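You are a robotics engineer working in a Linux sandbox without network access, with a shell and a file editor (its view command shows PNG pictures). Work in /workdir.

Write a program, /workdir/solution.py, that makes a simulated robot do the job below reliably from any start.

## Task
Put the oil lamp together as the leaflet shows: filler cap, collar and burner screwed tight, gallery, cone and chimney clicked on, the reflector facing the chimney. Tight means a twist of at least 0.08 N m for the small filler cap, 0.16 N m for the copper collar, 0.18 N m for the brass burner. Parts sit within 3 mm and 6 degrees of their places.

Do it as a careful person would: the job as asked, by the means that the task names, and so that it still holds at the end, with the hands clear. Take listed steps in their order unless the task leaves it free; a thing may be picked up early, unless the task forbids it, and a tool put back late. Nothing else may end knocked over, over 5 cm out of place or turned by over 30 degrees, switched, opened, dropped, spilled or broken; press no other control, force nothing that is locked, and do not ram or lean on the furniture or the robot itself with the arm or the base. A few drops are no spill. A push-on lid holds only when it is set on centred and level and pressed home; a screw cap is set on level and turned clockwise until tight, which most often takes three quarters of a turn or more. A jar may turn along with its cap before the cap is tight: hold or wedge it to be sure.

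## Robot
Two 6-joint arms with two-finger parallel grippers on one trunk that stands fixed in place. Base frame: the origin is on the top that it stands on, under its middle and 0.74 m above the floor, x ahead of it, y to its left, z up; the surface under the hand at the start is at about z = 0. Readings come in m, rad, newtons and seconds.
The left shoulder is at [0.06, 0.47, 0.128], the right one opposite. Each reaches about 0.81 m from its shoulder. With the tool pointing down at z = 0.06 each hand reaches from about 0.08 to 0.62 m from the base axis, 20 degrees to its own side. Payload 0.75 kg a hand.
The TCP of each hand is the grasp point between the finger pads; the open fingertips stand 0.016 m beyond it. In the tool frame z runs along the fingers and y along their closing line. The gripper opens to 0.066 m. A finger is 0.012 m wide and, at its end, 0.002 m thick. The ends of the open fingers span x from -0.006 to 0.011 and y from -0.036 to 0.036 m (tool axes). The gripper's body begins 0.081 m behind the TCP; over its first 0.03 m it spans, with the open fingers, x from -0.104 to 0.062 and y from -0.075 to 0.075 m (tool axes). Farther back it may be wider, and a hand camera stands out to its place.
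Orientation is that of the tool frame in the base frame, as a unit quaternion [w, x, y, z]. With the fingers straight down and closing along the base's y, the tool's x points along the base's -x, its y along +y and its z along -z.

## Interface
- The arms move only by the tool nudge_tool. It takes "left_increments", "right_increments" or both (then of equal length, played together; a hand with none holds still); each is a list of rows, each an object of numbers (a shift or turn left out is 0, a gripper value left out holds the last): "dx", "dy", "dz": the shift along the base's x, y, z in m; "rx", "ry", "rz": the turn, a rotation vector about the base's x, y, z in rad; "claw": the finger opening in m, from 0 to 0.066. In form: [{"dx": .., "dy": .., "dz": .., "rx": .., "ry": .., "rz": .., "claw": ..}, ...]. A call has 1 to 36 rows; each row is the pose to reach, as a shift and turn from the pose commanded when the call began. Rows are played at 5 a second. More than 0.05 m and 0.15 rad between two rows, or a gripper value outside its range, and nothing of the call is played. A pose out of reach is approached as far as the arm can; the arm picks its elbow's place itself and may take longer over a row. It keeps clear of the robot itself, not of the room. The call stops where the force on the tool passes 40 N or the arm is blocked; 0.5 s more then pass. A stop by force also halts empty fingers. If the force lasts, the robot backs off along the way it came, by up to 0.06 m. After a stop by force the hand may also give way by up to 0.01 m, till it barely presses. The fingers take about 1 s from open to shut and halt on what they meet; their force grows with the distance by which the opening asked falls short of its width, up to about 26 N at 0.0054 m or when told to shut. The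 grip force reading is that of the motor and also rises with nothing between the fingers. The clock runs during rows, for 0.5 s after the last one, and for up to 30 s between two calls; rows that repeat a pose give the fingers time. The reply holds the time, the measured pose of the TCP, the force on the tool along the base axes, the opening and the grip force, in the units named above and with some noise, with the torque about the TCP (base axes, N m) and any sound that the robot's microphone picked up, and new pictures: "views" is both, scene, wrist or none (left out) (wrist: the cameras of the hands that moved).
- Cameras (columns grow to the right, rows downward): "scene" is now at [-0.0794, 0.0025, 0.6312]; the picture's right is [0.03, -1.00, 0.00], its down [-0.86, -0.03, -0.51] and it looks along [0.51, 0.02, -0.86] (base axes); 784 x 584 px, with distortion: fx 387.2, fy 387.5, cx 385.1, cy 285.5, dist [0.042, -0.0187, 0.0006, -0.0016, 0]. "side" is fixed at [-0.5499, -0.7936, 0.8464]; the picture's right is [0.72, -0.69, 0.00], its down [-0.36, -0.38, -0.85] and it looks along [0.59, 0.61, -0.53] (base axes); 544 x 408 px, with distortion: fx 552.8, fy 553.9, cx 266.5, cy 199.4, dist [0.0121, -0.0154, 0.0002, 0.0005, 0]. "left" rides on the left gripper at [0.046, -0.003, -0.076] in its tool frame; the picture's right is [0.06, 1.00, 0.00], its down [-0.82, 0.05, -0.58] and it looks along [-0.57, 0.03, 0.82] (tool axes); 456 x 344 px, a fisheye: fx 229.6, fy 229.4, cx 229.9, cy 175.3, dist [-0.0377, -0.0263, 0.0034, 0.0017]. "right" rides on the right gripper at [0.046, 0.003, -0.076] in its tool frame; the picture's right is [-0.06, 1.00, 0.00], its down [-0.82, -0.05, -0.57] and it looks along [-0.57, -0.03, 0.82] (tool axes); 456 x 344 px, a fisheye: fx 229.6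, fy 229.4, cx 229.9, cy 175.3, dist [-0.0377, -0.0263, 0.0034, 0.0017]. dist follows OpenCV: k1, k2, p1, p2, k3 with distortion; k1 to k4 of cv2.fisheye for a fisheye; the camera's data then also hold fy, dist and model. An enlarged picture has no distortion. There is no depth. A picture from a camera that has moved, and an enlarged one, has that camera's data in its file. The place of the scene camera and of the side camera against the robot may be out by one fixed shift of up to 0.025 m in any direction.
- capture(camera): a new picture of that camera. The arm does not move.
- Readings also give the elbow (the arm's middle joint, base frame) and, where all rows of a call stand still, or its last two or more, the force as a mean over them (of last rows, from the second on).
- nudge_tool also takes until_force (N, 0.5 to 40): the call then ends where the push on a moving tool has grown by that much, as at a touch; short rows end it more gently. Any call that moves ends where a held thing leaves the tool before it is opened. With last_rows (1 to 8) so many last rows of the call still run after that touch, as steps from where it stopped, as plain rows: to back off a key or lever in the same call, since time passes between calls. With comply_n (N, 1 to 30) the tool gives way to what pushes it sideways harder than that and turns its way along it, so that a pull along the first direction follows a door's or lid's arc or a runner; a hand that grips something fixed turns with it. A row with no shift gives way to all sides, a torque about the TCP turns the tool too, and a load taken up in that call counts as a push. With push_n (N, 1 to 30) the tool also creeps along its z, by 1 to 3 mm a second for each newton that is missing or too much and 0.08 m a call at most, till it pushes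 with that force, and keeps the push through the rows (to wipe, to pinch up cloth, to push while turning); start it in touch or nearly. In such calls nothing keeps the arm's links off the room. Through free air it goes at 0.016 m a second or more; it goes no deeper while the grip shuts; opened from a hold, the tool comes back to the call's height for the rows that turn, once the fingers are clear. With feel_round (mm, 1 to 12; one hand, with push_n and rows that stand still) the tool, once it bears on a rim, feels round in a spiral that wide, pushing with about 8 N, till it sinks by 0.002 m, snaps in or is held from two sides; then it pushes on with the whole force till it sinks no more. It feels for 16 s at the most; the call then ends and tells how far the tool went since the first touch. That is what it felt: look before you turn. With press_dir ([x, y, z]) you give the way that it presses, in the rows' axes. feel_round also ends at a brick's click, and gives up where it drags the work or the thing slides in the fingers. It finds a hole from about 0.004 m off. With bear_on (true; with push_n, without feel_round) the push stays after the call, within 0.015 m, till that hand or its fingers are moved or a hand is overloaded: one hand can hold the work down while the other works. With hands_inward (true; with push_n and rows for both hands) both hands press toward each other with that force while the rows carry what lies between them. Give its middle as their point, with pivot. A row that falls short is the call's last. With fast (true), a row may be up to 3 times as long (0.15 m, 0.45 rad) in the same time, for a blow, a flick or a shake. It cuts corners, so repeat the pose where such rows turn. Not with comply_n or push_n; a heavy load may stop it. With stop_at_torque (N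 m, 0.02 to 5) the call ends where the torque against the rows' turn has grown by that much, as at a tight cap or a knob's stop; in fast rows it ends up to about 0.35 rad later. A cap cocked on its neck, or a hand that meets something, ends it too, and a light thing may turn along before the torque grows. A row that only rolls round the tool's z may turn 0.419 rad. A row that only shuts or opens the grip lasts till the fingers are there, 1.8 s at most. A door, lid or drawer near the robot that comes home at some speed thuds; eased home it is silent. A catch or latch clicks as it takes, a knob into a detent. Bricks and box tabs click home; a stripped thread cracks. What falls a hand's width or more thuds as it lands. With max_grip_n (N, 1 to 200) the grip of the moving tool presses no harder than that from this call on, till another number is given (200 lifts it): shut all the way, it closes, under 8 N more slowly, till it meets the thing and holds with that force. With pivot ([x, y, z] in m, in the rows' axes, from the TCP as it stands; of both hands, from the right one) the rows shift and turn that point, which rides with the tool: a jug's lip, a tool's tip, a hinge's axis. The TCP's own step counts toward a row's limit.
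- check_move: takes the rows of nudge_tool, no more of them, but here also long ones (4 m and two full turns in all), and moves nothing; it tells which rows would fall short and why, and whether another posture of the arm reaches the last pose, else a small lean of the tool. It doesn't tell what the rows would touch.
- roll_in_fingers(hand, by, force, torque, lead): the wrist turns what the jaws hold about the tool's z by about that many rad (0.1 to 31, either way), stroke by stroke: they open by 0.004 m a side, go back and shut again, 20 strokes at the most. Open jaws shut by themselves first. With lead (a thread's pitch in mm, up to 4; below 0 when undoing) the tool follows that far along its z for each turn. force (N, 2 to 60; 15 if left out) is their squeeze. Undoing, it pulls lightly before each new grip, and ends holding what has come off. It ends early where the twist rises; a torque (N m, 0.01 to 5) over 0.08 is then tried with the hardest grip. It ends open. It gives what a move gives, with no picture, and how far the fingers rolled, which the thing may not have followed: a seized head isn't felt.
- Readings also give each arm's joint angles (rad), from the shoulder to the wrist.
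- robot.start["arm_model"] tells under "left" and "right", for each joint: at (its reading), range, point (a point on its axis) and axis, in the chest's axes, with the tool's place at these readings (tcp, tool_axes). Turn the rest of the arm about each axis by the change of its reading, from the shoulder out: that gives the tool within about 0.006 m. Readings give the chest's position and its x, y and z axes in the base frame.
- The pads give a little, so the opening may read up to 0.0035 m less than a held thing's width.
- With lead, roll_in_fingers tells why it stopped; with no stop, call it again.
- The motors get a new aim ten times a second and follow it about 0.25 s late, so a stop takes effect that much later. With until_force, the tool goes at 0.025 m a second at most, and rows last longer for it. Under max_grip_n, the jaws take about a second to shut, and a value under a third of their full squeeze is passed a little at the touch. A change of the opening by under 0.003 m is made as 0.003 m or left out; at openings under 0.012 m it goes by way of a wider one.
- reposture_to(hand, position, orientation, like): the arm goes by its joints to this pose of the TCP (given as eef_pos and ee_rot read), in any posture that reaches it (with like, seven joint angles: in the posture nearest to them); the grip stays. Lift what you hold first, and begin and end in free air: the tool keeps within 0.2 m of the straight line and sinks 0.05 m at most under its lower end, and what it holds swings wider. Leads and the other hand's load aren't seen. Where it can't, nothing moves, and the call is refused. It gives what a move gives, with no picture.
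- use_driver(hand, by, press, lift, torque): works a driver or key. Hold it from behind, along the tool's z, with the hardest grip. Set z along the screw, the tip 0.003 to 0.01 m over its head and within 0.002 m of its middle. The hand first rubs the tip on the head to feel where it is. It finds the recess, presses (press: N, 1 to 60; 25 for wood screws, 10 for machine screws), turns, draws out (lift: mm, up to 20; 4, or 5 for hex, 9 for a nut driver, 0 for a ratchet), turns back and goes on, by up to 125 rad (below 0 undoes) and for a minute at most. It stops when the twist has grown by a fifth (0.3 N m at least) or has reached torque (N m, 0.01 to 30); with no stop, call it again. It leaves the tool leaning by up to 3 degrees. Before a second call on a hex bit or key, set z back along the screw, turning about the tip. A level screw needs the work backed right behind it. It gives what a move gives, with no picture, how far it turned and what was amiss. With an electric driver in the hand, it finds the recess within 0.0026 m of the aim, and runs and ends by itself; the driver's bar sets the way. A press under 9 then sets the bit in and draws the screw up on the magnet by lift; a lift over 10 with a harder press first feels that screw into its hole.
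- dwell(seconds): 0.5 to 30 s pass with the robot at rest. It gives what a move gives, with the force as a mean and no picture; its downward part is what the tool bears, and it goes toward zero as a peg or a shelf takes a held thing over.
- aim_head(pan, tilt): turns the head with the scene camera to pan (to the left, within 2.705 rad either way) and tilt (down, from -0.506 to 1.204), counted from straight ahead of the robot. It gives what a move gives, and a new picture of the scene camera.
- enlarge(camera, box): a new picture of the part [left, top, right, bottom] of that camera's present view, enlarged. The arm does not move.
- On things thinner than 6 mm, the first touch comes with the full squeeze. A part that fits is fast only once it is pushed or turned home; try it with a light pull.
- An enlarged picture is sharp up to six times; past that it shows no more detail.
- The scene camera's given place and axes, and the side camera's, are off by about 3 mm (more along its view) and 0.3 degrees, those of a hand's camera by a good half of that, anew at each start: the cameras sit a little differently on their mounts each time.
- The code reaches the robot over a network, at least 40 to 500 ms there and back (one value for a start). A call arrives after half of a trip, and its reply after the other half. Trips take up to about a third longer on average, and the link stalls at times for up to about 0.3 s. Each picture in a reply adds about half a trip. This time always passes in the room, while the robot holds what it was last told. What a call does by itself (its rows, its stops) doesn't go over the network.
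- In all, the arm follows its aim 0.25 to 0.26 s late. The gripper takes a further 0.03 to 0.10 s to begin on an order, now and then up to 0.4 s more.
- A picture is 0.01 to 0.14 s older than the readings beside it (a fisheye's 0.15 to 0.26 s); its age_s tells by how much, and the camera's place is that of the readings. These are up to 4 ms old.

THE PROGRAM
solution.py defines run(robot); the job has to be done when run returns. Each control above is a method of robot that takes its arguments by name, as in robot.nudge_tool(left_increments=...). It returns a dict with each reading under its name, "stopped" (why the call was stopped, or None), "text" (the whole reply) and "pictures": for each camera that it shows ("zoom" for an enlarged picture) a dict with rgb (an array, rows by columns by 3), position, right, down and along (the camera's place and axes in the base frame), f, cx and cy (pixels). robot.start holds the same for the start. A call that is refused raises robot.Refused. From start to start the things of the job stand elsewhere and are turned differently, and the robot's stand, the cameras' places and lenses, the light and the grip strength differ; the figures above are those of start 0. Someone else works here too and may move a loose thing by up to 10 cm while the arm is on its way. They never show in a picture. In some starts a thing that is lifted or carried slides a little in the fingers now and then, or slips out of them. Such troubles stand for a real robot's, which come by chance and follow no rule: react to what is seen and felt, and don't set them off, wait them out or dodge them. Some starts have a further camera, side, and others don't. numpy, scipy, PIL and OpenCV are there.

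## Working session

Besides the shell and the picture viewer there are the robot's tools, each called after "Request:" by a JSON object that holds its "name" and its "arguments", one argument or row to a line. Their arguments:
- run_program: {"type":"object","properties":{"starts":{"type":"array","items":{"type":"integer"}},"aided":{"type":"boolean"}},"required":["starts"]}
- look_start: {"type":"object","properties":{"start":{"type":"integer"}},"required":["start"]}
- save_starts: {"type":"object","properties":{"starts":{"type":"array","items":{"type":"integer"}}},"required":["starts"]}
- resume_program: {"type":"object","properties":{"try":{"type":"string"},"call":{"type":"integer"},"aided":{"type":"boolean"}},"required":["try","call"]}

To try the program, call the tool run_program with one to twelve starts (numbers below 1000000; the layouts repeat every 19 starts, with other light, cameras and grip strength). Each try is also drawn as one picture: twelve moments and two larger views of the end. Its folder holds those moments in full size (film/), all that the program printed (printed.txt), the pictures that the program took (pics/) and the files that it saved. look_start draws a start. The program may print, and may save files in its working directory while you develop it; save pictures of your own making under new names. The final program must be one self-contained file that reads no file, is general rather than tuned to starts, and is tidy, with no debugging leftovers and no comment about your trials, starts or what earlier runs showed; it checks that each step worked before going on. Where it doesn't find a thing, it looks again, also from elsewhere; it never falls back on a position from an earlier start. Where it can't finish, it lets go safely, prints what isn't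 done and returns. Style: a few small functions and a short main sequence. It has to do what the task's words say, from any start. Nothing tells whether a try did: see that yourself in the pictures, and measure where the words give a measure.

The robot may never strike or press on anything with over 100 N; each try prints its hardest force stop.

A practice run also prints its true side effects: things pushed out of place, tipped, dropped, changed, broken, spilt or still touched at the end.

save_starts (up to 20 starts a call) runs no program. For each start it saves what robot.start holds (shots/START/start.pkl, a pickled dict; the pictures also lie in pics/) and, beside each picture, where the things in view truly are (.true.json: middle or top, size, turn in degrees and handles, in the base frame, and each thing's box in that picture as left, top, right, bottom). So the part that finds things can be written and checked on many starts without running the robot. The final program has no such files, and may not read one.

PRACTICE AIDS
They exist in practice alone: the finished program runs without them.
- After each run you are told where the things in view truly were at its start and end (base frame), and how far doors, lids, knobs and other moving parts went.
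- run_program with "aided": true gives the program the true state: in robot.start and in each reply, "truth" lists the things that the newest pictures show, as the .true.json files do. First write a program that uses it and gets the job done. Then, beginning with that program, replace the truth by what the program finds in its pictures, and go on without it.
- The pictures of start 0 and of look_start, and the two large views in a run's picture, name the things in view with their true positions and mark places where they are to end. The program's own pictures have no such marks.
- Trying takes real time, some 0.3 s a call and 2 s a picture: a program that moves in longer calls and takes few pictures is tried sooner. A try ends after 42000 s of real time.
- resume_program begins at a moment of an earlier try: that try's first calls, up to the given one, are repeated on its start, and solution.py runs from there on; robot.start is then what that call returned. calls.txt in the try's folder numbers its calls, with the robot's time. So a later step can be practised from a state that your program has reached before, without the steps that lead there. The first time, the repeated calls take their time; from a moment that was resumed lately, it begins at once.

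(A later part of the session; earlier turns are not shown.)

```bash
cd /workdir && cat src/20_arm.py src/50_room.py src/60_survey.py
```

```text
# ---------------------------------------------------------------- the arms

OPEN = 0.066
BACK_OFF = shift(z=-0.05)
SAG = np.array([0, 2.3, 2.3, 12, 5, 0]) * 1e-3           # rad of droop for each N m of load
DEAD_BAND = np.array([2.7, 12, 7, 3, 2.7, 5]) * 1e-3     # rad that a joint trails its command by friction
RUN_UP = np.array([9, 36, 32, 9, 20, 12]) * 1e-3         # rad that surely take a joint through its friction
GIVE = np.array([12.5, 3.8, 3.7, 24, 13.5, 110]) * 1e-3  # rad that a joint yields to each N m


class Arm:
    """One arm. Its poses are true ones: the readings with the calibrated joint offsets added."""

    def __init__(self, robot, name):
        self.robot, self.name, self.side = robot, name, 1 if name == "left" else -1
        self.offsets = np.zeros(6)
        self.bias = np.zeros(6)          # what the commands have lately needed beyond the known droop
        self.way = np.zeros(6)           # the side from which each joint came at the last exact move
        self.clicked = False             # whether a click has been heard since this was last cleared
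        self.take(robot.start)
        self.command = self.aim_for(self.q)
        self.lens = robot.start["pictures"][name]
        self.mount = inv(self.tool) @ camera_frame(self.lens)
        self.load = None                 # the name of the held thing and its frame in the tool's

    def take(self, reply):
        self.reply = reply
        self.angles = list(reply[self.name + "_joint angles"])
        angles = np.delete(self.angles, 2)
        miss = np.r_[reply[self.name + "_eef_pos"] - forward(self.side, angles)[:3, 3], 0, 0, 0]
        rows = jacobian(self.side, angles)[:3]
        self.read = angles + rows.T @ np.linalg.solve(rows @ rows.T + 0.01 * np.eye(3), miss[:3])
        self.opening = reply[self.name + "_opening"]
        self.force = np.array(reply.get(self.name + "_mean force", reply[self.name + "_force"]))
        self.moment = np.array(reply[self.name + "_moment"])
        self.clicked |= any(sound in str(reply.get("heard")) for sound in ("snap", "click"))

    @property
    def q(self):
        return self.read + self.offsets

    @property
    def tool(self):
        return forward(self.side, self.q)

    def aim_for(self, q):
        """The command that takes the joints to q, friction aside."""
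        return q - self.offsets - SAG * gravity_load(self.side, q) + self.bias

    def play(self, commands, claw=None, may_stop=False, **options):
        """Send joint commands as rows. Returns whether all of them were played."""
        commands, done = list(commands), True
        while commands and done:
            batch, commands = commands[:36], commands[36:]
            start = forward(self.side, self.command)
            rows = [dict(zip(("dx", "dy", "dz", "rx", "ry", "rz"), change(forward(self.side, q), start).tolist()))
                    for q in batch]
            if claw is not None:
                rows = [dict(row, claw=float(claw)) for row in rows]
            self.take(self.robot.nudge_tool(**{self.name + "_increments": rows}, **options))
            self.command = batch[-1]
            done = self.reply["stopped"] is None and not any("out of reach" in key for key in self.reply)
        if not done:
            self.command = self.read.copy()
            if "left the tool" in str(self.reply["stopped"]):
                self.load, may_stop = None, False
            if not may_stop:
                raise Trouble(f"the {self.name} hand was stopped: {self.reply['stopped'] or 'out of reach'}")
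        return done

    def restate(self):
        """Give the motors their command outright: at first, and after a stop, it is known only roughly."""
        tool = forward(self.side, self.command)
        self.take(self.robot.reposture_to(hand=self.name, position=tool[:3, 3].tolist(), like=self.angles,
                                          orientation=np.roll(Rotation.from_matrix(tool[:3, :3]).as_quat(), 1).tolist()))

    def ramp(self, start, end, step):
        """Joint commands from start to end, with the tool going step metres a row at most."""
        count = 1
        while True:
            path = [start + (end - start) * k / count for k in range(count + 1)]
            tools = [forward(self.side, q) for q in path]
            moves = np.array([change(b, a) for a, b in zip(tools, tools[1:])])
            need = max(np.linalg.norm(moves[:, :3], axis=1).max() / step, np.linalg.norm(moves[:, 3:], axis=1).max() / 0.14)
            if need <= 1:
                return path[1:]
            count = max(count + 1, int(count * need))

    def joints_for(self, tool):
        q = inverse(self.side, tool, margin=0.02)
        if q is None:
            raise Trouble(f"the {self.name} arm does not reach a pose")
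        return q

    def settle(self, tool, point=(0, 0, 0), onward=-UP, within=0.7 * MM):
        """Go exactly to a pose. Each joint comes in the way that it will go onward, so its friction stays the same."""
        q = self.joints_for(tool)
        rates = np.linalg.solve(jacobian(self.side, q), np.r_[onward, 0, 0, 0])
        self.way = np.where(rates < -0.15, -1, 1)
        run_up = self.way * np.maximum(0.016 * np.abs(rates), RUN_UP)
        for gain in (0.8, 0.6, 0.5, 0.4):
            end = self.aim_for(q) + self.way * DEAD_BAND
            self.play(self.ramp(self.command, end - run_up, 0.008) + [end - k * run_up for k in (1, 0.8, 0.6, 0.45, 0.3, 0.15, 0, 0)])
            self.bias += gain * (q - self.q)
            miss = apply(tool, point) - apply(self.tool, point)
            note("   settle", miss * 1000)
            if size(miss - 0.7 * (miss @ onward) * onward) < within:
                return

    def advance(self, tool, onward=-UP, step=0.003):
        """Go along a straight line to a pose. What stops the hand meets a push of about a newton a millimetre."""
        length = change(tool, self.tool)[:3] @ onward
        path = [self.joints_for(pose(-left * onward) @ tool) for left in np.linspace(length, 0, int(abs(length) / step) + 2)]
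        rates = (path[-1] - path[0]) / (abs(length) + 1e-6)
        self.way = np.where(np.abs(rates) > 0.15, np.sign(rates), self.way)
        commands = [self.aim_for(q) + self.way * DEAD_BAND for q in path[1:]]
        self.play(self.ramp(self.command, commands[0], 1.5 * step) + commands[1:] + commands[-1:])

    def press(self, newtons):
        """Bear straight down on what the hand holds or touches, and ease every other push off it."""
        excess = np.r_[self.force - newtons * UP, self.moment]
        end = self.command + GIVE * (jacobian(self.side, self.q).T @ excess)
        self.play(self.ramp(self.command, end, 0.004) + [end] * 3)

    def feel_in(self):
        """Come down on a rim and feel round on it till what the hand holds sinks in."""
        self.play([self.command] * 2, may_stop=True, push_n=6, feel_round=3, press_dir=[0, 0, -1])
        note("FEEL", self.reply["text"][:400].replace("\n", " | "))
        self.command = self.aim_for(self.q)
        self.restate()

    def wrist_room(self, way):
        """How far the wrist can still roll, clockwise (1) or back (-1)."""
        return JOINT_HIGH[5] - 0.12 + way * self.side * self.read[5]

    def twist(self, angle, step, **options):
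        """Roll the wrist, clockwise as the hand looks. Returns whether it got there."""
        count, steps = int(abs(angle) / step) + 1, np.eye(6)[5] * -self.side * angle
        return self.play([self.command + steps * k / count for k in range(1, count + 1)], may_stop=True, **options)

    def lift(self, height):
        self.advance(shift(z=height) @ self.tool, UP, 0.005)

    def back_off(self):
        self.advance(self.tool @ BACK_OFF, -self.tool[:3, 2], 0.007)

    def glide(self, tool, step=0.02):
        """Go to a pose in a straight line."""
        start, way = self.tool, change(tool, self.tool)
        count = int(max(size(way[:3]) / 0.02, size(way[3:]) / 0.14)) + 1
        self.travel([self.joints_for(changed(start, way * k / count)) for k in range(1, count + 1)], step)

    def travel(self, waypoints, step=0.04, **options):
        """Go through free air by way of these joint angles."""
        path, start = [], self.command
        for q in waypoints:
            end = self.aim_for(q)
            path, start = path + self.ramp(start, end, step), end
        self.play(path + [start], **options)

    def grip(self, width):
        self.play([self.command] * 2, claw=min(width, OPEN))


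# ---------------------------------------------------------------- moving among the things

SAFE = 0.015


def facing_down(x, y, z, yaw):
    return standing(x, y, yaw, z) @ turn(y=np.pi)


class Room:
    """Where everything is believed to be, and ways through it for the arms."""

    def __init__(self, robot):
        self.robot = robot
        self.arms = [Arm(robot, "left"), Arm(robot, "right")]
        self.places = {}                 # frames of the things that stand or lie on their own
        self.mounted = {}                # frames, in the fount's, of the parts that are on the lamp
        self.lamp = MODELS["fount"]
        self.set_on = None               # the part that stands on the lamp, but is not yet known to be fast
        self.in_holder = set(IN_HOLDER)
        self.upset = set()               # the parts that may lie otherwise than they were laid out
        self.came_from = np.eye(4)       # where the part that was lifted last lay
        self.random = np.random.default_rng(0)

    @property
    def clicked(self):
        return any(arm.clicked for arm in self.arms)

    def model(self, name):
        return self.lamp if name == "fount" else MODELS[name]

    def other(self, arm):
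        return self.arms[arm is self.arms[0]]

    def nearer(self, point):
        return min(self.arms, key=lambda arm: size(point - shoulder(arm.side)))

    def holder_of(self, name):
        return next((arm for arm in self.arms if arm.load and arm.load[0] == name), None)

    def frame_of(self, name):
        arm = self.holder_of(name)
        return arm.tool @ arm.load[1] if arm else self.places[name]

    def things(self, *without):
        return [(self.model(name), frame) for name, frame in self.places.items() if name not in without]

    def screens(self, name):
        """What may hide a thing from a hand's camera: the other things, and fingers that hold something."""
        return self.things(name, "leaflet") + [(fingers(arm.opening), arm.tool) for arm in self.arms if arm.load]

    def robot_parts(self, arms):
        parts = [(MAST, np.eye(4))] + [(PLINTH, pose(shoulder(side) * [1, 1, 0])) for side in (1, -1)]
        for arm in arms:
            parts += zip((UPPER_LINK, FORE_LINK, WHOLE_HAND), links(arm.side, arm.q))
        return parts

    def clearance(self, arm, postures, without=(), opening=None, table=True):
        """The least gap, up to 0.04 m, round the arm in each posture: with its load, or empty and at this opening."""
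        frames = np.array([links(arm.side, q) for q in postures])
        points = [hand(arm.opening if opening is None else opening).skin]
        if arm.load and opening is None:
            points.append(apply(arm.load[1], self.model(arm.load[0]).skin))
        spine = np.linspace([0, 0, 0], [0, 0, FOREARM], 11)
        tool, fore, upper = (np.einsum("kij,nj->kni", frames[:, link, :3, :3], skin) + frames[:, link, None, :3, 3]
                             for link, skin in ((2, np.concatenate(points)), (1, spine), (0, spine[5:])))
        gaps = [np.full(len(frames), 0.04), fore[..., 2].min(1) - 0.045]
        gaps.append(tool[..., 2].min(1) if table else tool[:, :len(PALM.skin), 2].min(1))
        other = self.other(arm)
        carried = [(self.model(other.load[0]), other.tool @ other.load[1])] if other.load else []
        limbs = np.concatenate([fore, upper], 1)
        for model, frame in self.things(*without) + self.robot_parts([other]) + carried:
            gaps.append(model.distance(apply(inv(frame), tool)).min(1))
            if model is not PLINTH:
                gaps.append(model.distance(apply(inv(frame), limbs), 0.09).min(1) - 0.045)
        own = np.einsum("kji,knj->kni", frames[:, 0, :3, :3], tool - frames[:, 0, None, :3, 3])
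        return np.min(gaps + [UPPER_LINK.distance(own).min(1)], 0)

    def way_is_free(self, arm, start, end, margins):
        """Whether the straight way between two postures keeps clear; margins are those of its two ends."""
        travel = np.abs(end - start) @ [0.55, 0.55, 0.45, 0.2, 0.22, 0.12]
        shares = np.linspace(0, 1, int(travel / 0.02) + 3)
        needed = np.minimum(SAFE, np.minimum(margins[0] + 0.06 * travel * shares, margins[1] + 0.06 * travel * (1 - shares)))
        postures = start + shares[:, None] * (end - start)
        return all((self.clearance(arm, postures[some]) >= needed[some]).all() for some in (slice(2, None, 5), slice(1, -1)))

    def route(self, arm, goal):
        """Postures by way of which the arm gets to the goal posture."""
        ends = [arm.q, goal]
        margins = np.minimum(self.clearance(arm, ends) - 0.003, SAFE)
        if self.way_is_free(arm, *ends, margins):
            return [goal]
        nodes = list(ends)
        for q, rise in product(ends, (0.04, 0.09, 0.16, 0.24)):
            nodes.append(inverse(arm.side, shift(z=rise) @ forward(arm.side, q)))
        for _ in range(4):
            for share in self.random.uniform(0, 1, 14):
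                q = ends[0] + share * (ends[1] - ends[0]) + self.random.normal(0, [0.25, 0.25, 0.25, 0.1, 0.2, 0.1])
                q[1] -= self.random.uniform(0, 0.6)
                nodes.append(np.clip(q, JOINT_LOW + [0.2, 0.8, 0.3, 0.2, 2.2, 0.1], JOINT_HIGH - 0.15))
            nodes = ends + [q for q in nodes[2:] if q is not None and self.clearance(arm, [q])[0] > SAFE]
            way = self.shortest_way(arm, nodes, np.r_[margins, [SAFE] * (len(nodes) - 2)])
            if way:
                return way
        raise Trouble(f"there is no free way for the {arm.name} arm")

    def shortest_way(self, arm, nodes, margins):
        tools = np.array([forward(arm.side, q)[:3, 3] for q in nodes])
        lengths, checked = cdist(tools, tools) + 0.1 * cdist(nodes, nodes) + 0.03, set()
        for _ in range(60):
            before = dijkstra(lengths, indices=0, return_predecessors=True)[1]
            if before[1] < 0:
                return None
            chain = [1]
            while chain[0]:
                chain.insert(0, before[chain[0]])
            for a, b in zip(chain, chain[1:]):
                if (a, b) not in checked and not self.way_is_free(arm, nodes[a], nodes[b], margins[[a, b]]):
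                    lengths[a, b] = lengths[b, a] = 0
                    break
                checked.add((a, b))
            else:
                return [nodes[k] for k in chain[1:]]
        return None

    def move(self, arm, tool, claw=None):
        arm.travel(self.route(arm, arm.joints_for(tool)), claw=claw)

    def park(self, *arms):
        """Take the hands out of the work and out of the head camera's view."""
        for arm in arms or self.arms:
            home = facing_down(0.26, 0.52 * arm.side, 0.29, 0.25 * arm.side)
            if size(change(arm.tool, home)) > 0.08:
                self.move(arm, home)
                arm.restate()


# ---------------------------------------------------------------- finding the things

def disc(radius):
    return [(radius * np.cos(a), radius * np.sin(a)) for a in np.linspace(0, 2 * np.pi, 24)]


def rectangle(xs, ys):
    return [(xs[0], ys[0]), (xs[1], ys[0]), (xs[1], ys[1]), (xs[0], ys[1])]


LAID_OUT = {"chimney": [lying("chimney", 100)], "wick": [], "reflector": []}
# colour, outline from above (mm), the height of that outline, and the turns worth trying
LOOKS = {
    "fount": ("red", disc(70), 0.03, [0]),
    "leaflet": ("any", rectangle((-214, 214), (0, 40)), 0.0, range(-150, -29, 3)),
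    "holder": ("warm", rectangle((-80, 80), (-38, 38)), 0.008, range(0, 180, 5)),
    "reflector": ("any", [(-92, -9), (-8, -9), (8, -38), (42, -51), (78, -37), (93, 0), (78, 37), (42, 51), (8, 38), (-8, 9),
                          (-92, 9)], 0.006, range(0, 360, 6)),
    "wick": ("any", rectangle((-51, 51), (-8, 8)), 0.008, range(0, 180, 6)),
    "chimney": ("pale", [(-86, -24), (0, -39), (86, -24), (86, 24), (0, 39), (-86, 24)], 0.033, range(0, 180, 6)),
    "gallery": ("warm", disc(30), 0.006, [0]),
    "burner": ("warm", disc(24), 0.014, [0]),
    "collar": ("warm", disc(21), 0.01, [0]),
    "cone": ("pale", disc(16), 0.015, [0]),
    "cap": ("warm", disc(14), 0.01, [0]),
}
BOTH_WAYS = [*range(-8, 9, 4), *range(172, 189, 4)]
TURNS = {"fount": range(0, 360, 5), "burner": range(0, 360, 6), **dict.fromkeys(("holder", "chimney", "wick", "reflector"), BOTH_WAYS)}
ON_TABLE = np.array([0.03, 0.03, 0.0004, 0.003, 0.003, 0.2])
ROUGHLY_ON_TABLE = np.array([0.03, 0.03, 0.03, 0.003, 0.003, 0.2])
IN_PLACE = np.array([0.001, 0.001, 0.002, 0.01, 0.01, 0.2])
MAP_CELL = 2.5 * MM
MAP = np.stack(np.meshgrid(np.arange(-0.2, 0.85, MAP_CELL), np.arange(-0.7, 0.7, MAP_CELL)), -1)
IN_REACH = np.hypot(MAP[..., 0] - 0.06, np.abs(MAP[..., 1]) - 0.47) < 0.63
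AHEAD = (np.abs(MAP[..., 0] - 0.5) < 0.2) & (np.abs(MAP[..., 1]) < 0.3)


def warmth(picture):
    colour = np.log(picture.image + 8)
    return colour[..., 0] - colour[..., 2], colour[..., 0] - colour[..., 1]


def colour_masks(picture):
    """Where the picture is redder than the table, by kinds of colour."""
    over_blue, over_green = warmth(picture)
    values = over_blue[(picture.free > 0) & (picture.image.mean(2) > 45)]
    table = np.median(values[values < np.percentile(values, 5) + 0.18])
    lift = over_blue - table
    red = (lift > 0.6) & (over_green > 0.75 * over_blue)
    masks = {"any": lift > 0.11, "red": red, "warm": (lift > 0.42) & ~red, "pale": (lift > 0.09) & (lift < 0.42)}
    return {kind: (mask & (picture.free > 0)).astype(np.float32) for kind, mask in masks.items()}


def silhouette(picture, model, frame):
    mask = np.zeros(picture.free.shape, np.uint8)
    for inner, shape in model.pieces:
        rings = picture.project(apply(frame @ inner, shape.skin()))
        slices = [rings[k:k + 24] for k in range(0, len(rings) - 12, 12)] if isinstance(shape, Lathe) else [rings]
        for points in slices:
            cv2.fillConvexPoly(mask, cv2.convexHull(np.clip(points, -3e3, 3e3).round().astype(np.int32)), 1)
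    return mask


def likely_places(picture, name, unknown=1, count=3):
    """Frames on the table at which the picture looks most like this thing, the best first."""
    colour, outline, height, turns = LOOKS[name]
    masks = colour_masks(picture)
    spots = picture.project(np.dstack([MAP, np.full(MAP.shape[:2], height)])).astype(np.float32)
    own, clutter = (cv2.remap(masks[kind] * unknown, spots, None, cv2.INTER_LINEAR) for kind in (colour, "any"))
    scores = []
    half = int(np.linalg.norm(outline, axis=1).max() * MM / MAP_CELL) + 7
    for degrees in turns:
        inside = np.zeros((2 * half + 1,) * 2, np.float32)
        corners = np.array(outline) @ turn(z=degrees * DEG)[:2, :2].T * MM / MAP_CELL + half
        cv2.fillPoly(inside, [corners.round().astype(np.int32)], 1)
        around = cv2.dilate(inside, cv2.getStructuringElement(cv2.MORPH_ELLIPSE, (11, 11))) - inside
        scores.append(cv2.filter2D(own, -1, inside / inside.sum()) - cv2.filter2D(clutter, -1, around / around.sum()))
    best, which, found = np.max(scores, 0) * (AHEAD if name == "leaflet" else IN_REACH), np.argmax(scores, 0), []
    while len(found) < count and best.max() > 0.25:
        cell = np.unravel_index(best.argmax(), best.shape)
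        found.append(standing(*MAP[cell], turns[which[cell]] * DEG))
        best[np.linalg.norm(MAP - MAP[cell], axis=2) < (0.07 if name == "fount" else 0.03)] = 0
    return found


def colour_agrees(picture, name, frame):
    """Whether the model covers its own colour; copper is redder than brass."""
    inside = (silhouette(picture, MODELS[name], frame) & picture.free) > 0
    if not inside.any():
        return False
    over_blue, over_green = (np.median(channel[inside]) for channel in warmth(picture))
    coppery = over_green > 0.45 * over_blue
    return (colour_masks(picture)[LOOKS[name][0]][inside].mean() > 0.4
            and (name not in ("cap", "collar", "burner", "gallery") or coppery == (name == "collar")))


class Eyes:
    """The cameras. Pass an arm for that hand's camera, or None for the head's."""

    def __init__(self, room):
        self.room, self.robot = room, room.robot
        self.head = self.robot.start["pictures"]["scene"]
        self.head_frame = camera_frame(self.head)
        self.calibrated = False

    def develop(self, arm, data, error=np.eye(4)):
        """The picture, with the robot blanked out. error moves the camera, and its own hand along with it."""
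        if arm:
            bodies = [apply(error @ arm.tool, shape.skin()) for _, shape in fingers(arm.opening).pieces]
            return Picture(data, error @ arm.tool @ arm.mount, bodies)
        parts = self.room.robot_parts([]) + [part for arm in self.room.arms for part in
                                             zip((UPPER_LINK, FORE_LINK, hand(arm.opening)), links(arm.side, arm.q))]
        bodies = [apply(frame @ inner, shape.skin()) for model, frame in parts for inner, shape in model.pieces]
        return Picture(data, self.head_frame, bodies)

    def overview(self, arm=None):
        camera = arm.name if arm else "scene"
        return self.develop(arm, self.robot.capture(camera=camera)["pictures"][camera])

    def close_up(self, arm, point, radius):
        """An enlarged picture of the ball round this point."""
        lens, frame = (arm.lens, arm.tool @ arm.mount) if arm else (self.head, self.head_frame)
        rim = project(lens, frame, point + radius * np.concatenate([frame[:3, :3].T, -frame[:3, :3].T]))
        whole = np.array(lens["rgb"].shape[1::-1])
        aspect = np.ones(2) if arm else whole / whole[1]
        half = np.minimum(max(np.ptp(rim, axis=0).max() / 2, 40 if arm else 49) * aspect, whole / 2)
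        middle = np.clip((rim.min(0) + rim.max(0)) / 2, half, whole - half)
        box = np.r_[middle - half, middle + half].round().astype(int).tolist()
        return self.develop(arm, self.robot.enlarge(camera=arm.name if arm else "scene", box=box)["pictures"]["zoom"])

    def examine(self, arm, name, spot):
        """Look closely at a likely place. Returns the fit of the thing and the picture, or None."""
        room, model, carried = self.room, self.room.model(name), {}
        if name == "holder":
            carried = {part: IN_HOLDER[part] for part in room.in_holder - room.upset}
        elif name == "fount" and room.set_on:
            carried = {room.set_on: PARTS[room.set_on].at(PARTS[room.set_on].seat)}
        for part, frame in carried.items():
            model = model.joined(MODELS[part], frame)
        doubt = (ON_TABLE if self.calibrated else ROUGHLY_ON_TABLE) * ([1, 1, 8, 5, 5, 1] if arm else 1)
        rests = LAID_OUT.get(name, [np.eye(4)]) + (FALLEN.get(name, []) if name in room.upset else [])
        picture, fits = self.close_up(arm, apply(spot @ rests[0], model.ball[0]), model.ball[1] + 0.02), []
        for rest in rests:
            turns = TURNS.get(name, range(0, 360, 10) if abs(rest[2, 2]) < 0.9 else [0])
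            fits.append(best_fit(model, picture, [spot @ turn(z=degrees * DEG) @ rest for degrees in turns], 0.018, doubt,
                                 room.things(name, "leaflet", *carried), 4))
        fit = max(fits, key=lambda each: each.support)
        note("  seen", name, fit.match, colour_agrees(picture, name, fit.frame), fit.frame[:3, 3] * 1e3, heading(fit.frame) / DEG, lean(fit.frame) / DEG, [round(f.support) for f in fits])
        if len(rests) > 1: keep("seen", [picture], [(model, fit.frame)], [])
        return (fit, picture) if fit.match > (0.42 if name in ("holder", "chimney") else 0.55) and colour_agrees(picture, name, fit.frame) else None

    def confirm(self, arm, name, guess):
        """The frame in which a part is seen at its place on the lamp or in the holder, or None."""
        model, others = MODELS[name], self.room.things(name, "leaflet")
        picture = self.close_up(arm, apply(guess, model.ball[0]), model.ball[1] + 0.02)
        guesses = [guess @ turn(z=degrees * DEG) for degrees in (TURNS[name] if name == "burner" else [0])]
        fit = best_fit(model, picture, guesses, 0.004, IN_PLACE, others)
        note("in place", name, fit.match, change(fit.frame, guess) * [1e3, 1e3, 1e3, 57, 57, 57])
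        keep("confirm", [picture], [(model, fit.frame)], others)
        return fit.frame if fit.match > 0.45 else None

    def find(self, arm, picture, name):
        """The frame of a thing in one camera's view, or None."""
        room = self.room
        if name in IN_HOLDER:
            socket = room.places["holder"] @ IN_HOLDER[name] if "holder" in room.places else None
            if name not in room.upset:
                return socket
            room.in_holder.discard(name)
            if socket is not None and self.confirm(arm, name, socket) is not None:
                room.in_holder.add(name)
                return socket
        known = sum((silhouette(picture, *thing) for thing in room.things("reflector")), 0 * picture.free)
        for spot in likely_places(picture, name, cv2.dilate(known, np.ones((5, 5))) == 0):
            if name == "leaflet":
                return spot
            if seen := self.examine(arm, name, spot):
                return seen[0].frame
        return None

    def search(self, names, arm=None):
        """Find these things in one camera's view and note their places. Returns those that it does not show."""
        picture, before = self.overview(arm), {name: self.room.places.pop(name, None) for name in names}
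        missing = []
        for name in sorted((name for name in LOOKS if name in names), key=lambda name: name in FALLEN and name in self.room.upset):
            frame = self.find(arm, picture, name)
            if frame is None:
                missing.append(name)
            else:
                self.room.places[name] = frame
        self.room.places.update({name: before[name] for name in missing if before[name] is not None})
        return missing
```

```bash
cd /workdir && cat src/35_models.py src/65_calib.py exp/note.py exp/log.py exp/e20.py exp/e23.py tb.sh; cat dv.py
```

```text
# ---------------------------------------------------------------- the things

FILLER = shift(-0.0504, -0.0141)
MODELS = {
    "fount": Model(
        Lathe([(0, 0.6), (69, 0.6), (69, 4.7), (66.2, 6.9), (66.2, 38), (62.3, 46.9), (15, 53), (15, 66), (11, 66),
               (11, 10), (0, 10)], {2, 5, 7, 8}),
        Lathe([(0, 48), (8, 48), (8, 64), (5.9, 64), (5.9, 49), (0, 49)], {2, 3}, FILLER),
        Box((-13, 13), (62, 78.1), (8.1, 45.7)), Box((-8.7, 8.7), (69.7, 75.3), (45.7, 45.7))),
    "cap": Model(Lathe([(0, 13), (8.4, 13), (8.4, 0), (12.2, 0), (12.5, 1.2), (12.5, 19), (11.1, 20.4), (0, 20.4)], {2, 3, 6})),
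    "collar": Model(Lathe([(8.5, 20), (8.5, 11.2), (15.5, 11.2), (15.5, 0), (19.7, 0), (20, 1.4), (20, 12.3), (19.1, 13.3),
                           (13, 13.3), (13, 25.2), (12.2, 26), (8.5, 26), (8.5, 20)], {1, 3, 4, 7, 8, 10, 11})),
    "wick": Model(Lathe([(0, 0), (5, 0), (5, 52), (6.6, 52), (7.9, 54), (7.9, 67), (11, 67), (11, 69), (6.5, 69),
                         (6.5, 94), (5, 95.5), (5, 101), (0, 101)], {3, 7, 8, 11})),
    "burner": Model(
        Lathe([(7.15, 20), (7.15, 14.6), (13.4, 14.6), (13.4, 0), (16.6, 0), (21.9, 5.7), (21.9, 23), (21.2, 24), (10.9, 24),
               (10.9, 33), (10, 34), (7.15, 34), (7.15, 20)], {1, 3, 4, 5, 7, 8, 10, 11}),
        Lathe([(0, 22), (1.2, 22), (1.2, 32.2), (5.9, 32.2), (5.9, 34.2), (0, 34.2)], {3, 4},
              shift(z=0.016) @ turn(y=np.pi / 2))),
    "gallery": Model(Lathe([(11.5, 1), (11.5, 0), (28, 0), (28, 2.5), (29.5, 9.5), (26.9, 9.5), (26.9, 2.5), (11.5, 2.5),
                            (11.5, 1)], {1, 2, 4, 5, 7})),
    "cone": Model(Lathe([(0, 0), (16, 0), (16, 19.5), (14.4, 25), (10.3, 29), (7, 31), (6.4, 31), (6.4, 1), (0, 1)],
                        {6})),
    "chimney": Model(Lathe([(0, 0), (24.6, 0), (25, 8), (25.5, 16), (28.2, 24), (31.1, 32), (34.3, 40), (36, 48),
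                            (36.9, 56), (35.8, 66), (33.1, 78), (28.3, 92), (23.5, 108), (20.1, 128), (19.8, 150),
                            (17.5, 150), (17.5, 140), (0, 140)], {1, 14, 15})),
    "reflector": Model(
        Box((-7.9, 7.9), (-1.8, 1.8), (0, 110)),
        Lathe([(0, 1.1), (18, 2.2), (35, 5.2), (49.9, 9.5), (49.9, 10.3), (0, 3)], {3, 4},
              shift(z=0.1345) @ turn(x=np.pi / 2))),
    "holder": Model(Box((-77.5, 77.5), (-36, 36), (0, 5)), Box((-60.3, -32), (-14, 14), (5, 45)),
                    Box((10.6, 45.2), (-13.4, 13.4), (5, 31))),
    "leaflet": Model(Box((-212, 212), (0, 304), (-3, 0), turn(x=60 * DEG)), Box((-212, 212), (0, 190), (0, 3)),
                     Box((-212, 212), (120, 190), (0, 200))),
}
IN_HOLDER = {"wick": shift(-0.0462, 0, 0.005), "reflector": shift(0.0279, 0, 0.005) @ turn(x=1.7 * DEG)}



def lying(name, tip, spin=0, prongs=0.0):
    """The frame of a part that is spun about its axis, tipped over and laid on the table, its middle over the origin."""
    model, turned = MODELS[name], turn(y=tip * DEG) @ turn(z=spin * DEG)
    middle = apply(turned, [0, 0, model.ball[0][2]])
    return shift(-middle[0], -middle[1], prongs - apply(turned, model.skin)[:, 2].min()) @ turned


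FALLEN = {name: [lying(name, *angles) for angles in ways] for name, ways in {
    "cap": [(90,), (180,)], "collar": [(90,), (118.5,), (180,)], "gallery": [(180, 0, 3.5 * MM)], "cone": [(90,)],
    "burner": [(90, 59), (90, -59), (135, 45), (135, -45), (180,)], "wick": [(85,), (100,)],
    "reflector": [(90, -90), (90, 90)]}.items()}

MAST = Model(Lathe([(0, 0), (56, 0), (56, 30), (50, 60), (42, 120), (0, 120)]),
             Lathe([(0, 0), (32, 0), (32, 450), (0, 450)], at=shift(z=0.1) @ turn(y=-17.5 * DEG)))
PLINTH = Model(Lathe([(0, 0), (110, 0), (110, 20), (80, 80), (60, 80), (60, 160), (0, 160)]),
               Box((-220, 0), (-55, 55), (0, 75)))
UPPER_LINK = Model(Box((-65, 30), (-45, 45), (-20, 330)))
FORE_LINK = Model(Box((-32, 32), (-40, 40), (-30, 325)))
PALM = Model(Box((-30, 30), (-76, 76), (-95, -70)), Box((36, 60), (-12, 12), (-88, -64)),
             Box((-110, -30), (-32, 32), (-135, -88)), Box((-32, 25), (-36, 36), (-200, -95)))
WHOLE_HAND = PALM.joined(Model(Box((-31, 31), (-64, 64), (-70, 16))), np.eye(4))


def fingers(opening, widest=None):
    """Both fingers, with all that they sweep from this opening to the widest."""
    return Model(*(Finger(way, opening, widest or opening) for way in (1, -1)))


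def hand(opening, widest=None):
    return PALM.joined(fingers(opening, widest), np.eye(4))


# ---------------------------------------------------------------- calibration

OFFSET_DOUBT = np.array([1.3, 0.6, 0.7, 1.6, 2.5, 3.5]) * DEG
MOUNT_DOUBT = np.r_[[2 * MM] * 3, [0.25 * DEG] * 3]
HEAD_DOUBT = np.r_[[0.015] * 3, [0.3 * DEG] * 3]
FREE = np.r_[[0.03] * 3, [0.1] * 3]


def viewpoint(arm, target, azimuth, tilt, roll, distance, aside=13 * DEG):
    """The tool pose from which the hand's camera sees the target, clear of the fingers."""
    axes = (turn(z=azimuth) @ turn(y=np.pi - tilt) @ turn(z=roll))[:3, :3]
    return pose(target - axes @ (arm.mount[:3, 3] + distance * np.array([-np.sin(aside), 0, np.cos(aside)])), axes)


def varied_views(room, arm, target, count):
    """Postures, as unlike one another as may be, that look at the target."""
    outward, postures = np.arctan2(*(target - shoulder(arm.side))[1::-1]), []
    for azimuth, tilt, roll, distance in room.random.uniform([-1.9, 0, -2.6, 0.19], [1.9, 0.9, 2.6, 0.3], (500, 4)):
        q = inverse(arm.side, viewpoint(arm, target, outward + azimuth, tilt, roll, distance), margin=0.15)
        if q is not None and forward(arm.side, q)[2, 3] > 0.13 and abs(q[3]) < 1.1 and len(postures) < 70:
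            postures.append(q)
    postures = np.array(postures).reshape(-1, 6)
    postures = postures[room.clearance(arm, postures) > 0.039] if len(postures) else postures
    if len(postures) < count:
        raise Trouble(f"the {arm.name} hand has no place to look from")
    spread = cdist(*[postures * [3, 2, 2, 1.3, 1.3, 0.5]] * 2)
    chosen = [np.argmin(np.abs(postures[:, 3]) + np.abs(postures[:, 5]))]
    while len(chosen) < count:
        chosen.append(spread[chosen].min(0).argmax())
    return postures[chosen[:1] + sorted(chosen[1:], key=lambda k: postures[k, 5])]


class Calibration:
    """Finds the joint offsets and the cameras' true mounts that make all views of the fount agree."""

    def __init__(self, room, eyes):
        self.room, self.eyes, self.sightings = room, eyes, []
        self.mounts, self.head = {arm: arm.mount for arm in room.arms}, eyes.head_frame
        fount = room.places["fount"]
        self.values = np.r_[np.zeros(30), fount[:2, 3], heading(fount)]

    def add(self, arm, fit, picture):
        noise = np.diag(np.r_[[0.5 * MM] * 3, [0.15 * DEG] * 3] ** 2) if arm else 0
        weight = np.linalg.cholesky(np.linalg.inv(np.linalg.inv(fit.information + np.diag(FREE ** -2)) + noise)).T
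        self.sightings.append((arm, arm and arm.read, inv(picture.frame) @ fit.frame, weight))
        self.values = least_squares(self.misses, self.values, x_scale=0.01, loss="soft_l1", f_scale=2.0).x
        for each in self.room.arms:
            each.offsets, each.mount = self.of_arm(self.values, each)
        self.eyes.head_frame = changed(self.head, self.values[24:30])
        self.room.places["fount"] = standing(*self.values[30:])

    def of_arm(self, values, arm):
        own = values[:12] if arm.side > 0 else values[12:24]
        return own[:6], changed(self.mounts[arm], own[6:])

    def misses(self, values):
        misses = [values[:30] / np.r_[OFFSET_DOUBT, MOUNT_DOUBT, OFFSET_DOUBT, MOUNT_DOUBT, HEAD_DOUBT]]
        for arm, read, seen, weight in self.sightings:
            if arm:
                offsets, mount = self.of_arm(values, arm)
                camera = forward(arm.side, read + offsets) @ mount
            else:
                camera = changed(self.head, values[24:30])
            misses.append(weight @ change(camera @ seen, standing(*values[30:])))
        return np.concatenate(misses)


def sight_fount(room, eyes, arm, first):
    """Fit the fount in the hand's picture; at first it may be far from where it is expected."""
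    guess, model = room.places["fount"], room.lamp
    picture = eyes.close_up(arm, apply(guess, [0, 0, 0.035]), 0.125 if first else 0.095)
    start = picture.slide(model, guess, 0.06 if first else 0.025)[0]
    fit = Fit(model, [picture], guess, FREE, room.things("fount", "leaflet"), picture.slide(model, start, 0.01)[0])
    for angle in (0, 0.1, -0.1, 0.2, -0.2):
        if fit.match < 0.85:
            other = Fit(model, [picture], guess, FREE, room.things("fount", "leaflet"),
                        standing(*fit.frame[:2, 3], heading(guess) + angle, fit.frame[2, 3]))
            fit = max(fit, other, key=lambda each: each.match)
    note("fount view", fit.match, change(fit.frame, guess) * [1e3, 1e3, 1e3, 57, 57, 57])
    return (fit, picture) if fit.match > 0.75 else None


def calibrate(room, eyes, name):
    """Look at the fount with all cameras, and learn from that where they and the hands truly are."""
    survey(room, eyes, name)
    seen = eyes.examine(None, name, room.places[name])
    if not seen:
        raise Trouble("the head's camera does not find the fount")
    calibration = Calibration(room, eyes)
    calibration.add(None, *seen)
    for arm in room.arms:
        views = 0
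        for q in varied_views(room, arm, apply(room.places["fount"], [0, 0, 0.04]), 7):
            arm.travel(room.route(arm, q))
            if seen := sight_fount(room, eyes, arm, views == 0):
                calibration.add(arm, *seen)
                views += 1
        room.park(arm)
        if views < 5:
            raise Trouble(f"the {arm.name} hand's camera does not find the fount")
    note("misses", calibration.misses(calibration.values)[30:].reshape(-1, 6).std(1), calibration.values[:30] * 1e3)
    eyes.calibrated = True
    survey(room, eyes, name)


_notes=open('notes.txt','w'); _robot=[None]; _kept=[0]
def note(*a): print(f'#{_robot[0].n}' if _robot[0] else '',*[round(float(x),4) if isinstance(x,(float,np.floating)) else x for x in a],file=_notes,flush=True)
def keep(tag,pictures,items,others):
    ims=[]
    for p in pictures:
        im=np.ascontiguousarray(p.data['rgb']).copy(); im[p.free==0]=im[p.free==0]*.75+np.array([50,0,0]); k=520/im.shape[0]
        im=cv2.resize(im,None,fx=k,fy=k,interpolation=cv2.INTER_CUBIC)
        for j,((m,f),col) in enumerate(zip(items,[(0,255,0),(0,255,255),(255,255,0)])):
            for x,y in (p.project(apply(f,p.lines(m,f,list(others)+items[:j]+items[j+1:])[0]))+.5)*k-.5: cv2.circle(im,(int(round(x*8)),int(round(y*8))),6,col,-1,cv2.LINE_AA,3)
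        ims.append(im[:520])
    cv2.imwrite(f'k{_robot[0].n:03d}_{tag}.jpg',np.hstack(ims)[...,::-1])


import pickle, base64, time
np.set_printoptions(precision=2,suppress=True,linewidth=200)
CKPT=None
class Log:
    def __init__(s,robot):
        s.r=robot; s.start=robot.start; s.Refused=robot.Refused; s.n=0; s.T={}; _robot[0]=s
        s.f=open('log_00.pkl','wb'); s.k=0; s.save('start',{},robot.start)
    def save(s,name,kw,rep):
        d=dict(rep); s.last=rep
        if 'truth' in rep:
            s.T.update({t['name'].split()[-1]:t for t in rep['truth'] if not(t['name']=='leaflet' and abs(t['centre'][1])>.5)})
        d['pictures']={c:{k:(v if k!='rgb' else cv2.imencode('.png',v)[1]) for k,v in p.items()} for c,p in rep.get('pictures',{}).items()}
        if s.f.tell()>3e7: s.k+=1; s.f=open(f'log_{s.k:02d}.pkl','wb')
        pickle.dump((s.n,name,kw,d),s.f); s.f.flush()
        if name=='nudge_tool':
            ex={k:v for k,v in rep.items() if not k.startswith(('left_','right_','chest','head')) and k not in('text','truth','pictures','time_s') and v is not None and 'joints allow' not in k}
            if ex: note('!!',str({k:v for k,v in ex.items() if not k.startswith('stopped in')})[:120])
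    def __getattr__(s,name):
        fn=getattr(s.r,name)
        def call(**kw):
            s.n+=1
            rep=fn(**kw); s.save(name,kw,rep); return rep
        return call
def show(A,t=''):
    r=A.reply; n=A.name
    note(t,'p',A.tool[:3,3]*1000,'F',A.force,'M',A.moment,'op',A.opening,'q6 %.3f'%A.read[5])
def tr(robot,*names):
    if not robot.T: return
    for n in names: t=robot.T[n]; note('   T',n,t['centre'],t['yaw'],t['tilt'],{k:v for k,v in t.items() if k not in('name','centre','yaw','tilt','size','foot_top_z')} or '')
def small(d): return dict(d,rgb=d['rgb'].shape)
def big(d): return dict(d,rgb=np.zeros(d['rgb'],np.uint8))
def ckpt(room,eyes,tag,**more):
    st=dict(n=_robot[0].n,more=more,room={k:v for k,v in vars(room).items() if k not in('robot','arms','lamp')},eyes=dict(head=small(eyes.head),head_frame=eyes.head_frame),
      arms=[{k:(small(v) if k=='lens' else v) for k,v in vars(a).items() if k not in('robot','reply')} for a in room.arms])
    pickle.dump(st,open(f'ck_{tag}.pkl','wb')); note('CKPT',tag)
def restore(robot):
    st=pickle.loads(base64.b64decode(CKPT)); robot.n=st['n']
    room=Room.__new__(Room); room.set_on=None; room.upset=set(); vars(room).update(st['room']); room.robot=robot; room.arms=[]
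    for d in st['arms']:
        a=Arm.__new__(Arm); vars(a).update(d); a.robot=robot; a.lens=big(d['lens']); a.reply={}; a.clicked=getattr(a,'clicked',False); room.arms.append(a)
    room.lamp=MODELS['fount']
    for n,f in room.mounted.items(): f[2,3]=PARTS[n].seat*MM; room.lamp=room.lamp.joined(MODELS[n],f)
    eyes=Eyes.__new__(Eyes); eyes.calibrated=True; eyes.room=room; eyes.robot=robot; eyes.head=big(st['eyes']['head']); eyes.head_frame=st['eyes']['head_frame']
    return room,eyes,st['more']
_keep_trying=keep_trying; _run=run
def keep_trying(room,eyes,step,name,tries=4):
    _keep_trying(room,eyes,step,name,tries); tr(room.robot,name,'fount'); ckpt(room,eyes,'calib' if step is calibrate else name)
def run(robot):
    robot=Log(robot)
    if not CKPT: return _run(robot)
    room,eyes,more=restore(robot)
    for a in room.arms: a.take(robot.start) if a.name+'_force' in robot.start else None
    survey(room,eyes,'fount')
    try:
        for name in ORDER:
            if name not in room.mounted:
                if 'before' in globals(): before(room,eyes,name)
                keep_trying(room,eyes,fit_part,name)
        print('DONE')
    except Trouble as t: give_up(room); print('GAVE UP',t)
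def topple(room,eyes,name,rest,near):
    """dev: lets a part go low over the table, tipped toward a fallen pose"""
    arm=pick_up(room,eyes,name); held=arm.load[1]; best=[]
    for x,y,yaw,spin,tip in room.random.uniform([.1,-.3,-3.2,-3.2,.9],[.42,.4,3.2,3.2,1.5],(4000,5)):
        f=standing(x,y,yaw)@turn(y=tip)@turn(z=spin if name=='wick' else near); f[2,3]+=.004-apply(f,MODELS[name].skin)[:,2].min()
        t=f@inv(held); flat=standing(x,y,yaw)@turn(y=np.pi/2)@turn(z=near)
        if min(m.distance(apply(inv(p),apply(flat,MODELS[name].skin))).min() for m,p in room.things()+room.robot_parts([]))>.03:
            r=rate(room,arm,[t,t@BACK_OFF,shift(z=.05)@t],name,())
            if r is not None and apply(t,hand(.04).skin)[:,2].min()>.004: best.append((r+3*tip,f))
    f=max(best,key=lambda b:b[0])[1]; note('TOPPLE',name,f[:3,3],lean(f)/DEG)
    room.move(arm,shift(z=.05)@f@inv(held)); arm.settle(f@inv(held),within=.002); arm.grip(.04); arm.load=None; arm.back_off()
    room.upset.add(name); survey(room,eyes,name); ckpt(room,eyes,'t_'+name)
_keep_trying=keep_trying; _run=run
def keep_trying(room,eyes,step,name,tries=4):
    _keep_trying(room,eyes,step,name,tries); tr(room.robot,name,'fount'); ckpt(room,eyes,'calib' if step is calibrate else name)
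def run(robot):
    robot=Log(robot)
    if not CKPT: return _run(robot)
    room,eyes,more=restore(robot)
    for a in room.arms: a.take(robot.start) if a.name+'_force' in robot.start else None
    survey(room,eyes,'fount')
    try:
        for name in ORDER:
            if name not in room.mounted:
                if 'before' in globals(): before(room,eyes,name)
                keep_trying(room,eyes,fit_part,name)
        print('DONE')
    except Trouble as t: give_up(room); print('GAVE UP',t)
def before(room,eyes,name):
    if name=='reflector': topple(room,eyes,name,None,np.pi/2)
# usage: tb.sh run start [before] [max]
grep -v " settle " runs/$1_start$2/notes.txt | grep -m ${4:-1} -B ${3:-8} TROUBLE | cut -c1-170
"""dev helpers on top of the final sources"""
from dev import *
import glob as _g
for _f in sorted(_g.glob('/workdir/src/*.py')): exec(compile(open(_f).read(),_f,'exec'))
from exp.base import truth
np.set_printoptions(precision=2,suppress=True,linewidth=200)
def draw(p,items,k=1.,crop=True,others=()):
    im=cv2.resize(p.data['rgb'],None,fx=k,fy=k,interpolation=cv2.INTER_CUBIC); Q=[]
    im=np.ascontiguousarray(im)
    for (m,f),col in zip(items,[(0,255,0),(255,0,255),(0,255,255),(255,255,0)]*4):
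        q=(p.project(apply(f,p.lines(m,f,others)[0]))+.5)*k-.5; Q.append(q)
        for x,y in q: cv2.circle(im,(int(round(x*8)),int(round(y*8))),5,col,-1,cv2.LINE_AA,3)
    q=np.concatenate(Q)
    if crop and len(q):
        lo=np.maximum(q.min(0).astype(int)-15,0); hi=q.max(0).astype(int)+15; im=im[lo[1]:hi[1],lo[0]:hi[0]]
    return im
def fitsize(im,s=330):
    k=s/max(im.shape[:2]); return cv2.resize(im,None,fx=k,fy=k,interpolation=cv2.INTER_AREA if k<1 else cv2.INTER_CUBIC)
def drawfit(p,items,s=330,others=()):
    return fitsize(draw(p,items,min(6,s/max(draw(p,items,1,others=others).shape[:2])),others=others),s)
def dims(make,D,free,obs,reaches,dsig=2.):
    """obs: list of [picture, frame, doubt, others]; refines D (mm) and frames"""
    D=dict(D); D0=dict(D); nf=len(free); G=lambda d:make(type('G',(),d)); g0=[o[1].copy() for o in obs]
    for reach in reaches:
        m=G(D); ms=[G(dict(D,**{n:D[n]+.01})) for n in free]; H=np.zeros((nf+6*len(obs),)*2); g=np.zeros(len(H)); st=[]
        for k,(p,f,doubt,others) in enumerate(obs):
            eye=apply(inv(f),p.eye); allp=m.edges(eye)[0]; pts,tan=p.lines(m,f,others)
            idx=[np.argmin(((allp-q)**2).sum(1)) for q in pts]
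            F=Fit.__new__(Fit); F.frame=f; sl,off,con=F.measure(p,pts,tan,reach)
            J=np.zeros((len(pts),len(H))); s=slice(nf+6*k,nf+6*k+6); J[:,s]=sl
            for a,m2 in enumerate(ms):
                e=m2.edges(eye)[0]
                if len(e)==len(allp): J[:,a]=(((e[idx]-pts)@f[:3,:3].T)*sl[:,:3]).sum(1)/.01
            sg=max(.5,reach/4); w=np.clip((con-.03)/.1,0,1)/(sg**2+off**2)
            H+=J.T@(J*w[:,None]); g+=J.T@(w*off); st.append(np.mean((abs(off)<1.2)&(con>.04)))
            pr=1/np.array(doubt)**2; H[s,s]+=np.diag(pr); g[s]-=pr*change(f,g0[k])
        for a,n in enumerate(free): H[a,a]+=1/dsig**2; g[a]-=(D[n]-D0[n])/dsig**2
        x=np.linalg.solve(H,g)
        for a,n in enumerate(free): D[n]+=x[a]
        for k,o in enumerate(obs): o[1]=changed(o[1],x[nf+6*k:][:6])
    sd=np.sqrt(np.diag(np.linalg.inv(H)))
    print(', '.join(f'{n}={D[n]:.2f}' +(f'({sd[a]:.1f})' if sd[a]>.15 else '') for a,n in enumerate(free))); print('match',np.round(st,2))
    return D,G(D)
OFF={'left':np.array([-1.05,0.04,-0.12,1.05,1.87,-0.65])*DEG,'right':np.array([-1.25,0.32,0.02,1.45,1.54,-5.58])*DEG}
def handpic(L,k,hand):
    r=[r for n,_,_,r in L if n<=k and hand+'_eef_pos' in r][-1]; q=np.array(r[hand+'_joint angles'])[[0,1,3,4,5,6]]; s=1 if hand=='left' else -1
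    d=P(L,k); return Picture(d,forward(s,q+OFF[hand])@inv(forward(s,q))@camera_frame(d))
SH=dict(zip((0,2,4,7,14,16),pickle.load(open('/workdir/sh.pkl','rb'))))
def scenepic(s,k):
    L=load(f'/workdir/runs/006_start{s}'); d=P(L,k); T=truth(L[0][3]); T.update(truth(L[3][3]))
    return Picture(d,pose(-SH[s])@camera_frame(d)),T
def tframe(t): return standing(t['centre'][0],t['centre'][1],t['yaw']*DEG)
def note(*a): print('  .',*[round(float(x),3) if isinstance(x,(float,np.floating)) else x for x in a])
class Replay:
    """stands in for the robot: overview from a log, zooms by upscaling"""
    def __init__(s,L,k):
        s.start=dict(L[0][3]); s.start['pictures']={c:dec(p) for c,p in L[0][3]['pictures'].items()}
        s.last=[r for n,_,_,r in L if n<=k and 'left_eef_pos' in r][-1]; s.pic=P(L,k,'scene')
        s.T={t['name'].split()[-1]:t for r in (L[0][3],L[k][3]) for t in r.get('truth',[]) if not(t['name']=='leaflet' and abs(t['centre'][1])>.5)}
    def capture(s,camera): return {'pictures':{'scene':s.pic}}
    def enlarge(s,camera,box):
        d=dict(s.pic); k=784/(box[2]-box[0]); z=dict(d,f=d['f']*k,cx=(d['cx']-box[0]+.5)*k-.5,cy=(d['cy']-box[1]+.5)*k-.5,fy=d['fy']*k)
        z['rgb']=cv2.resize(d['rgb'][box[1]:box[3],box[0]:box[2]],None,fx=k,fy=k,interpolation=cv2.INTER_CUBIC)
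        return {'pictures':{'zoom':z}}
def replay(run,k=3):
    r=Replay(load(run),k); room=Room(r)
    for a in room.arms: a.take(r.last)
    return r,room,Eyes(room)
CEN={'fount':(0,.0047,0),'leaflet':(0,.093,0),'chimney':(0,0,.075),'reflector':(0,-.0045,.09)}
def cmp(T,room):
    for n,f in room.places.items():
        if n in T and n not in('wick','reflector'):
            t=T[n]; print(n,np.round((apply(f,CEN.get(n,(0,0,0)))[:2]-t['centre'][:2])*1000).astype(int),round(wrap(heading(f)-t['yaw']*DEG)/DEG) if n in('fount','leaflet','holder') else '',end='; ')
    print()
class Tape:
    """plays a log back, whatever is asked"""
    class Refused(Exception): pass
    def __init__(s,run,k=0):
        s.L=load(run); s.L=[s.L[0]]*(s.L[1][0]-1)+s.L; s.n=k; s.start=s.get(0); s.T={}
    def get(s,k):
        r=dict(s.L[k][3]); r['pictures']={c:dec(p) for c,p in r['pictures'].items()}
        if hasattr(s,'T'): s.T.update({t['name'].split()[-1]:t for t in r.get('truth',[]) if not(t['name']=='leaflet' and abs(t['centre'][1])>.5)})
        return r
    def __getattr__(s,name):
        if name=='T': raise AttributeError
        def call(**kw):
            s.n+=1
            if s.n>=len(s.L) or s.L[s.n][1]!=name: raise EOFError(f'tape differs at {s.n}: {name}')
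            return s.get(s.n)
        return call
TR=pickle.load(open('/workdir/truth0.pkl','rb'))
def layout(s,chim=0.):
    global _R
    if '_R' not in globals(): _R=Replay(load('runs/021_start11'),3)
    room=Room(_R)
    for a in room.arms: a.take(_R.last)
    for n,t in TR[s].items():
        if n in('wick','reflector'): continue
        room.places[n]=tframe(t)@inv(pose(CEN.get(n,(0,0,0)))) if n!='chimney' else standing(*t['centre'][:2],chim)@LAID_OUT["chimney"][0]
    room.places.update({p:room.places['holder']@IN_HOLDER[p] for p in IN_HOLDER})
    return room
def keep(*a): pass
class Halt(BaseException): pass
def rerun(run,ck,until):
    """replays a try from a checkpoint with the code that ran then; returns its globals, room and eyes at call until"""
    import base64,os
    G={'__name__':'sol'}; src=open(f'{run}/solution.py').read() if os.path.exists(f'{run}/solution.py') else open(f'/workdir/hist/{run.split("/")[-1][:3]}.py').read()
    src=src.replace("open('notes.txt','w')","open('/tmp/notes.txt','w')")
    import types,sys; M=types.ModuleType('sol'); sys.modules['sol']=M; G=M.__dict__; exec(compile(src,'sol','exec'),G); G['keep']=lambda *a:None; G['ckpt']=lambda *a,**k:None
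    b=open(f'{run}/ck_{ck}.pkl','rb').read(); G['CKPT']=base64.b64encode(b)
    class T(Tape):
        def get(s,k):
            if k>until: raise Halt
            return Tape.get(s,k)
    r=T(run,pickle.loads(b)['n']); r.T={'x':0} if 'truth' in r.start else {}; G['_robot'][0]=r; G['tr']=lambda *a:None
    room,eyes,_=G['restore'](r)
    for a in room.arms: a.take([x for n,_,_,x in r.L if n<=r.n and 'left_eef_pos' in x][-1])
    try:
        if not room.mounted and ck=='calib': G['keep_trying'](room,eyes,G['set_out'],'fount'); G['tr'](r)
        for name in list(G['PARTS'])[1:]:
            if name not in room.mounted: G['keep_trying'](room,eyes,G['fit_part'],name,4); G['tr'](r)
    except Halt: pass
    return G,room,eyes,r
def ckarms(run,ck):
    st=pickle.load(open(f'{run}/ck_{ck}.pkl','rb')); return {a['name']:a for a in st['arms']},st
def toolat(L,k,a):
    h=a['name']; r=[r for n,_,_,r in L if n<=k and h+'_eef_pos' in r][-1]
    return forward(a['side'],np.array(r[h+'_joint angles'])[[0,1,3,4,5,6]]+a['offsets']),r[h+'_opening']
def entry(L,k): return [e for e in L if e[0]==k][0]
def zoomat(L,k,A,st=None):
    cam=entry(L,k)[2]['camera']; d=dec(list(entry(L,k)[3]['pictures'].values())[0])
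    if cam=='scene': return Picture(d,st['eyes']['head_frame'])
    t,o=toolat(L,k,A[cam]); return Picture(d,t@A[cam]['mount'],[apply(t,s.skin()) for _,s in hand(o).pieces[-2:]])
```

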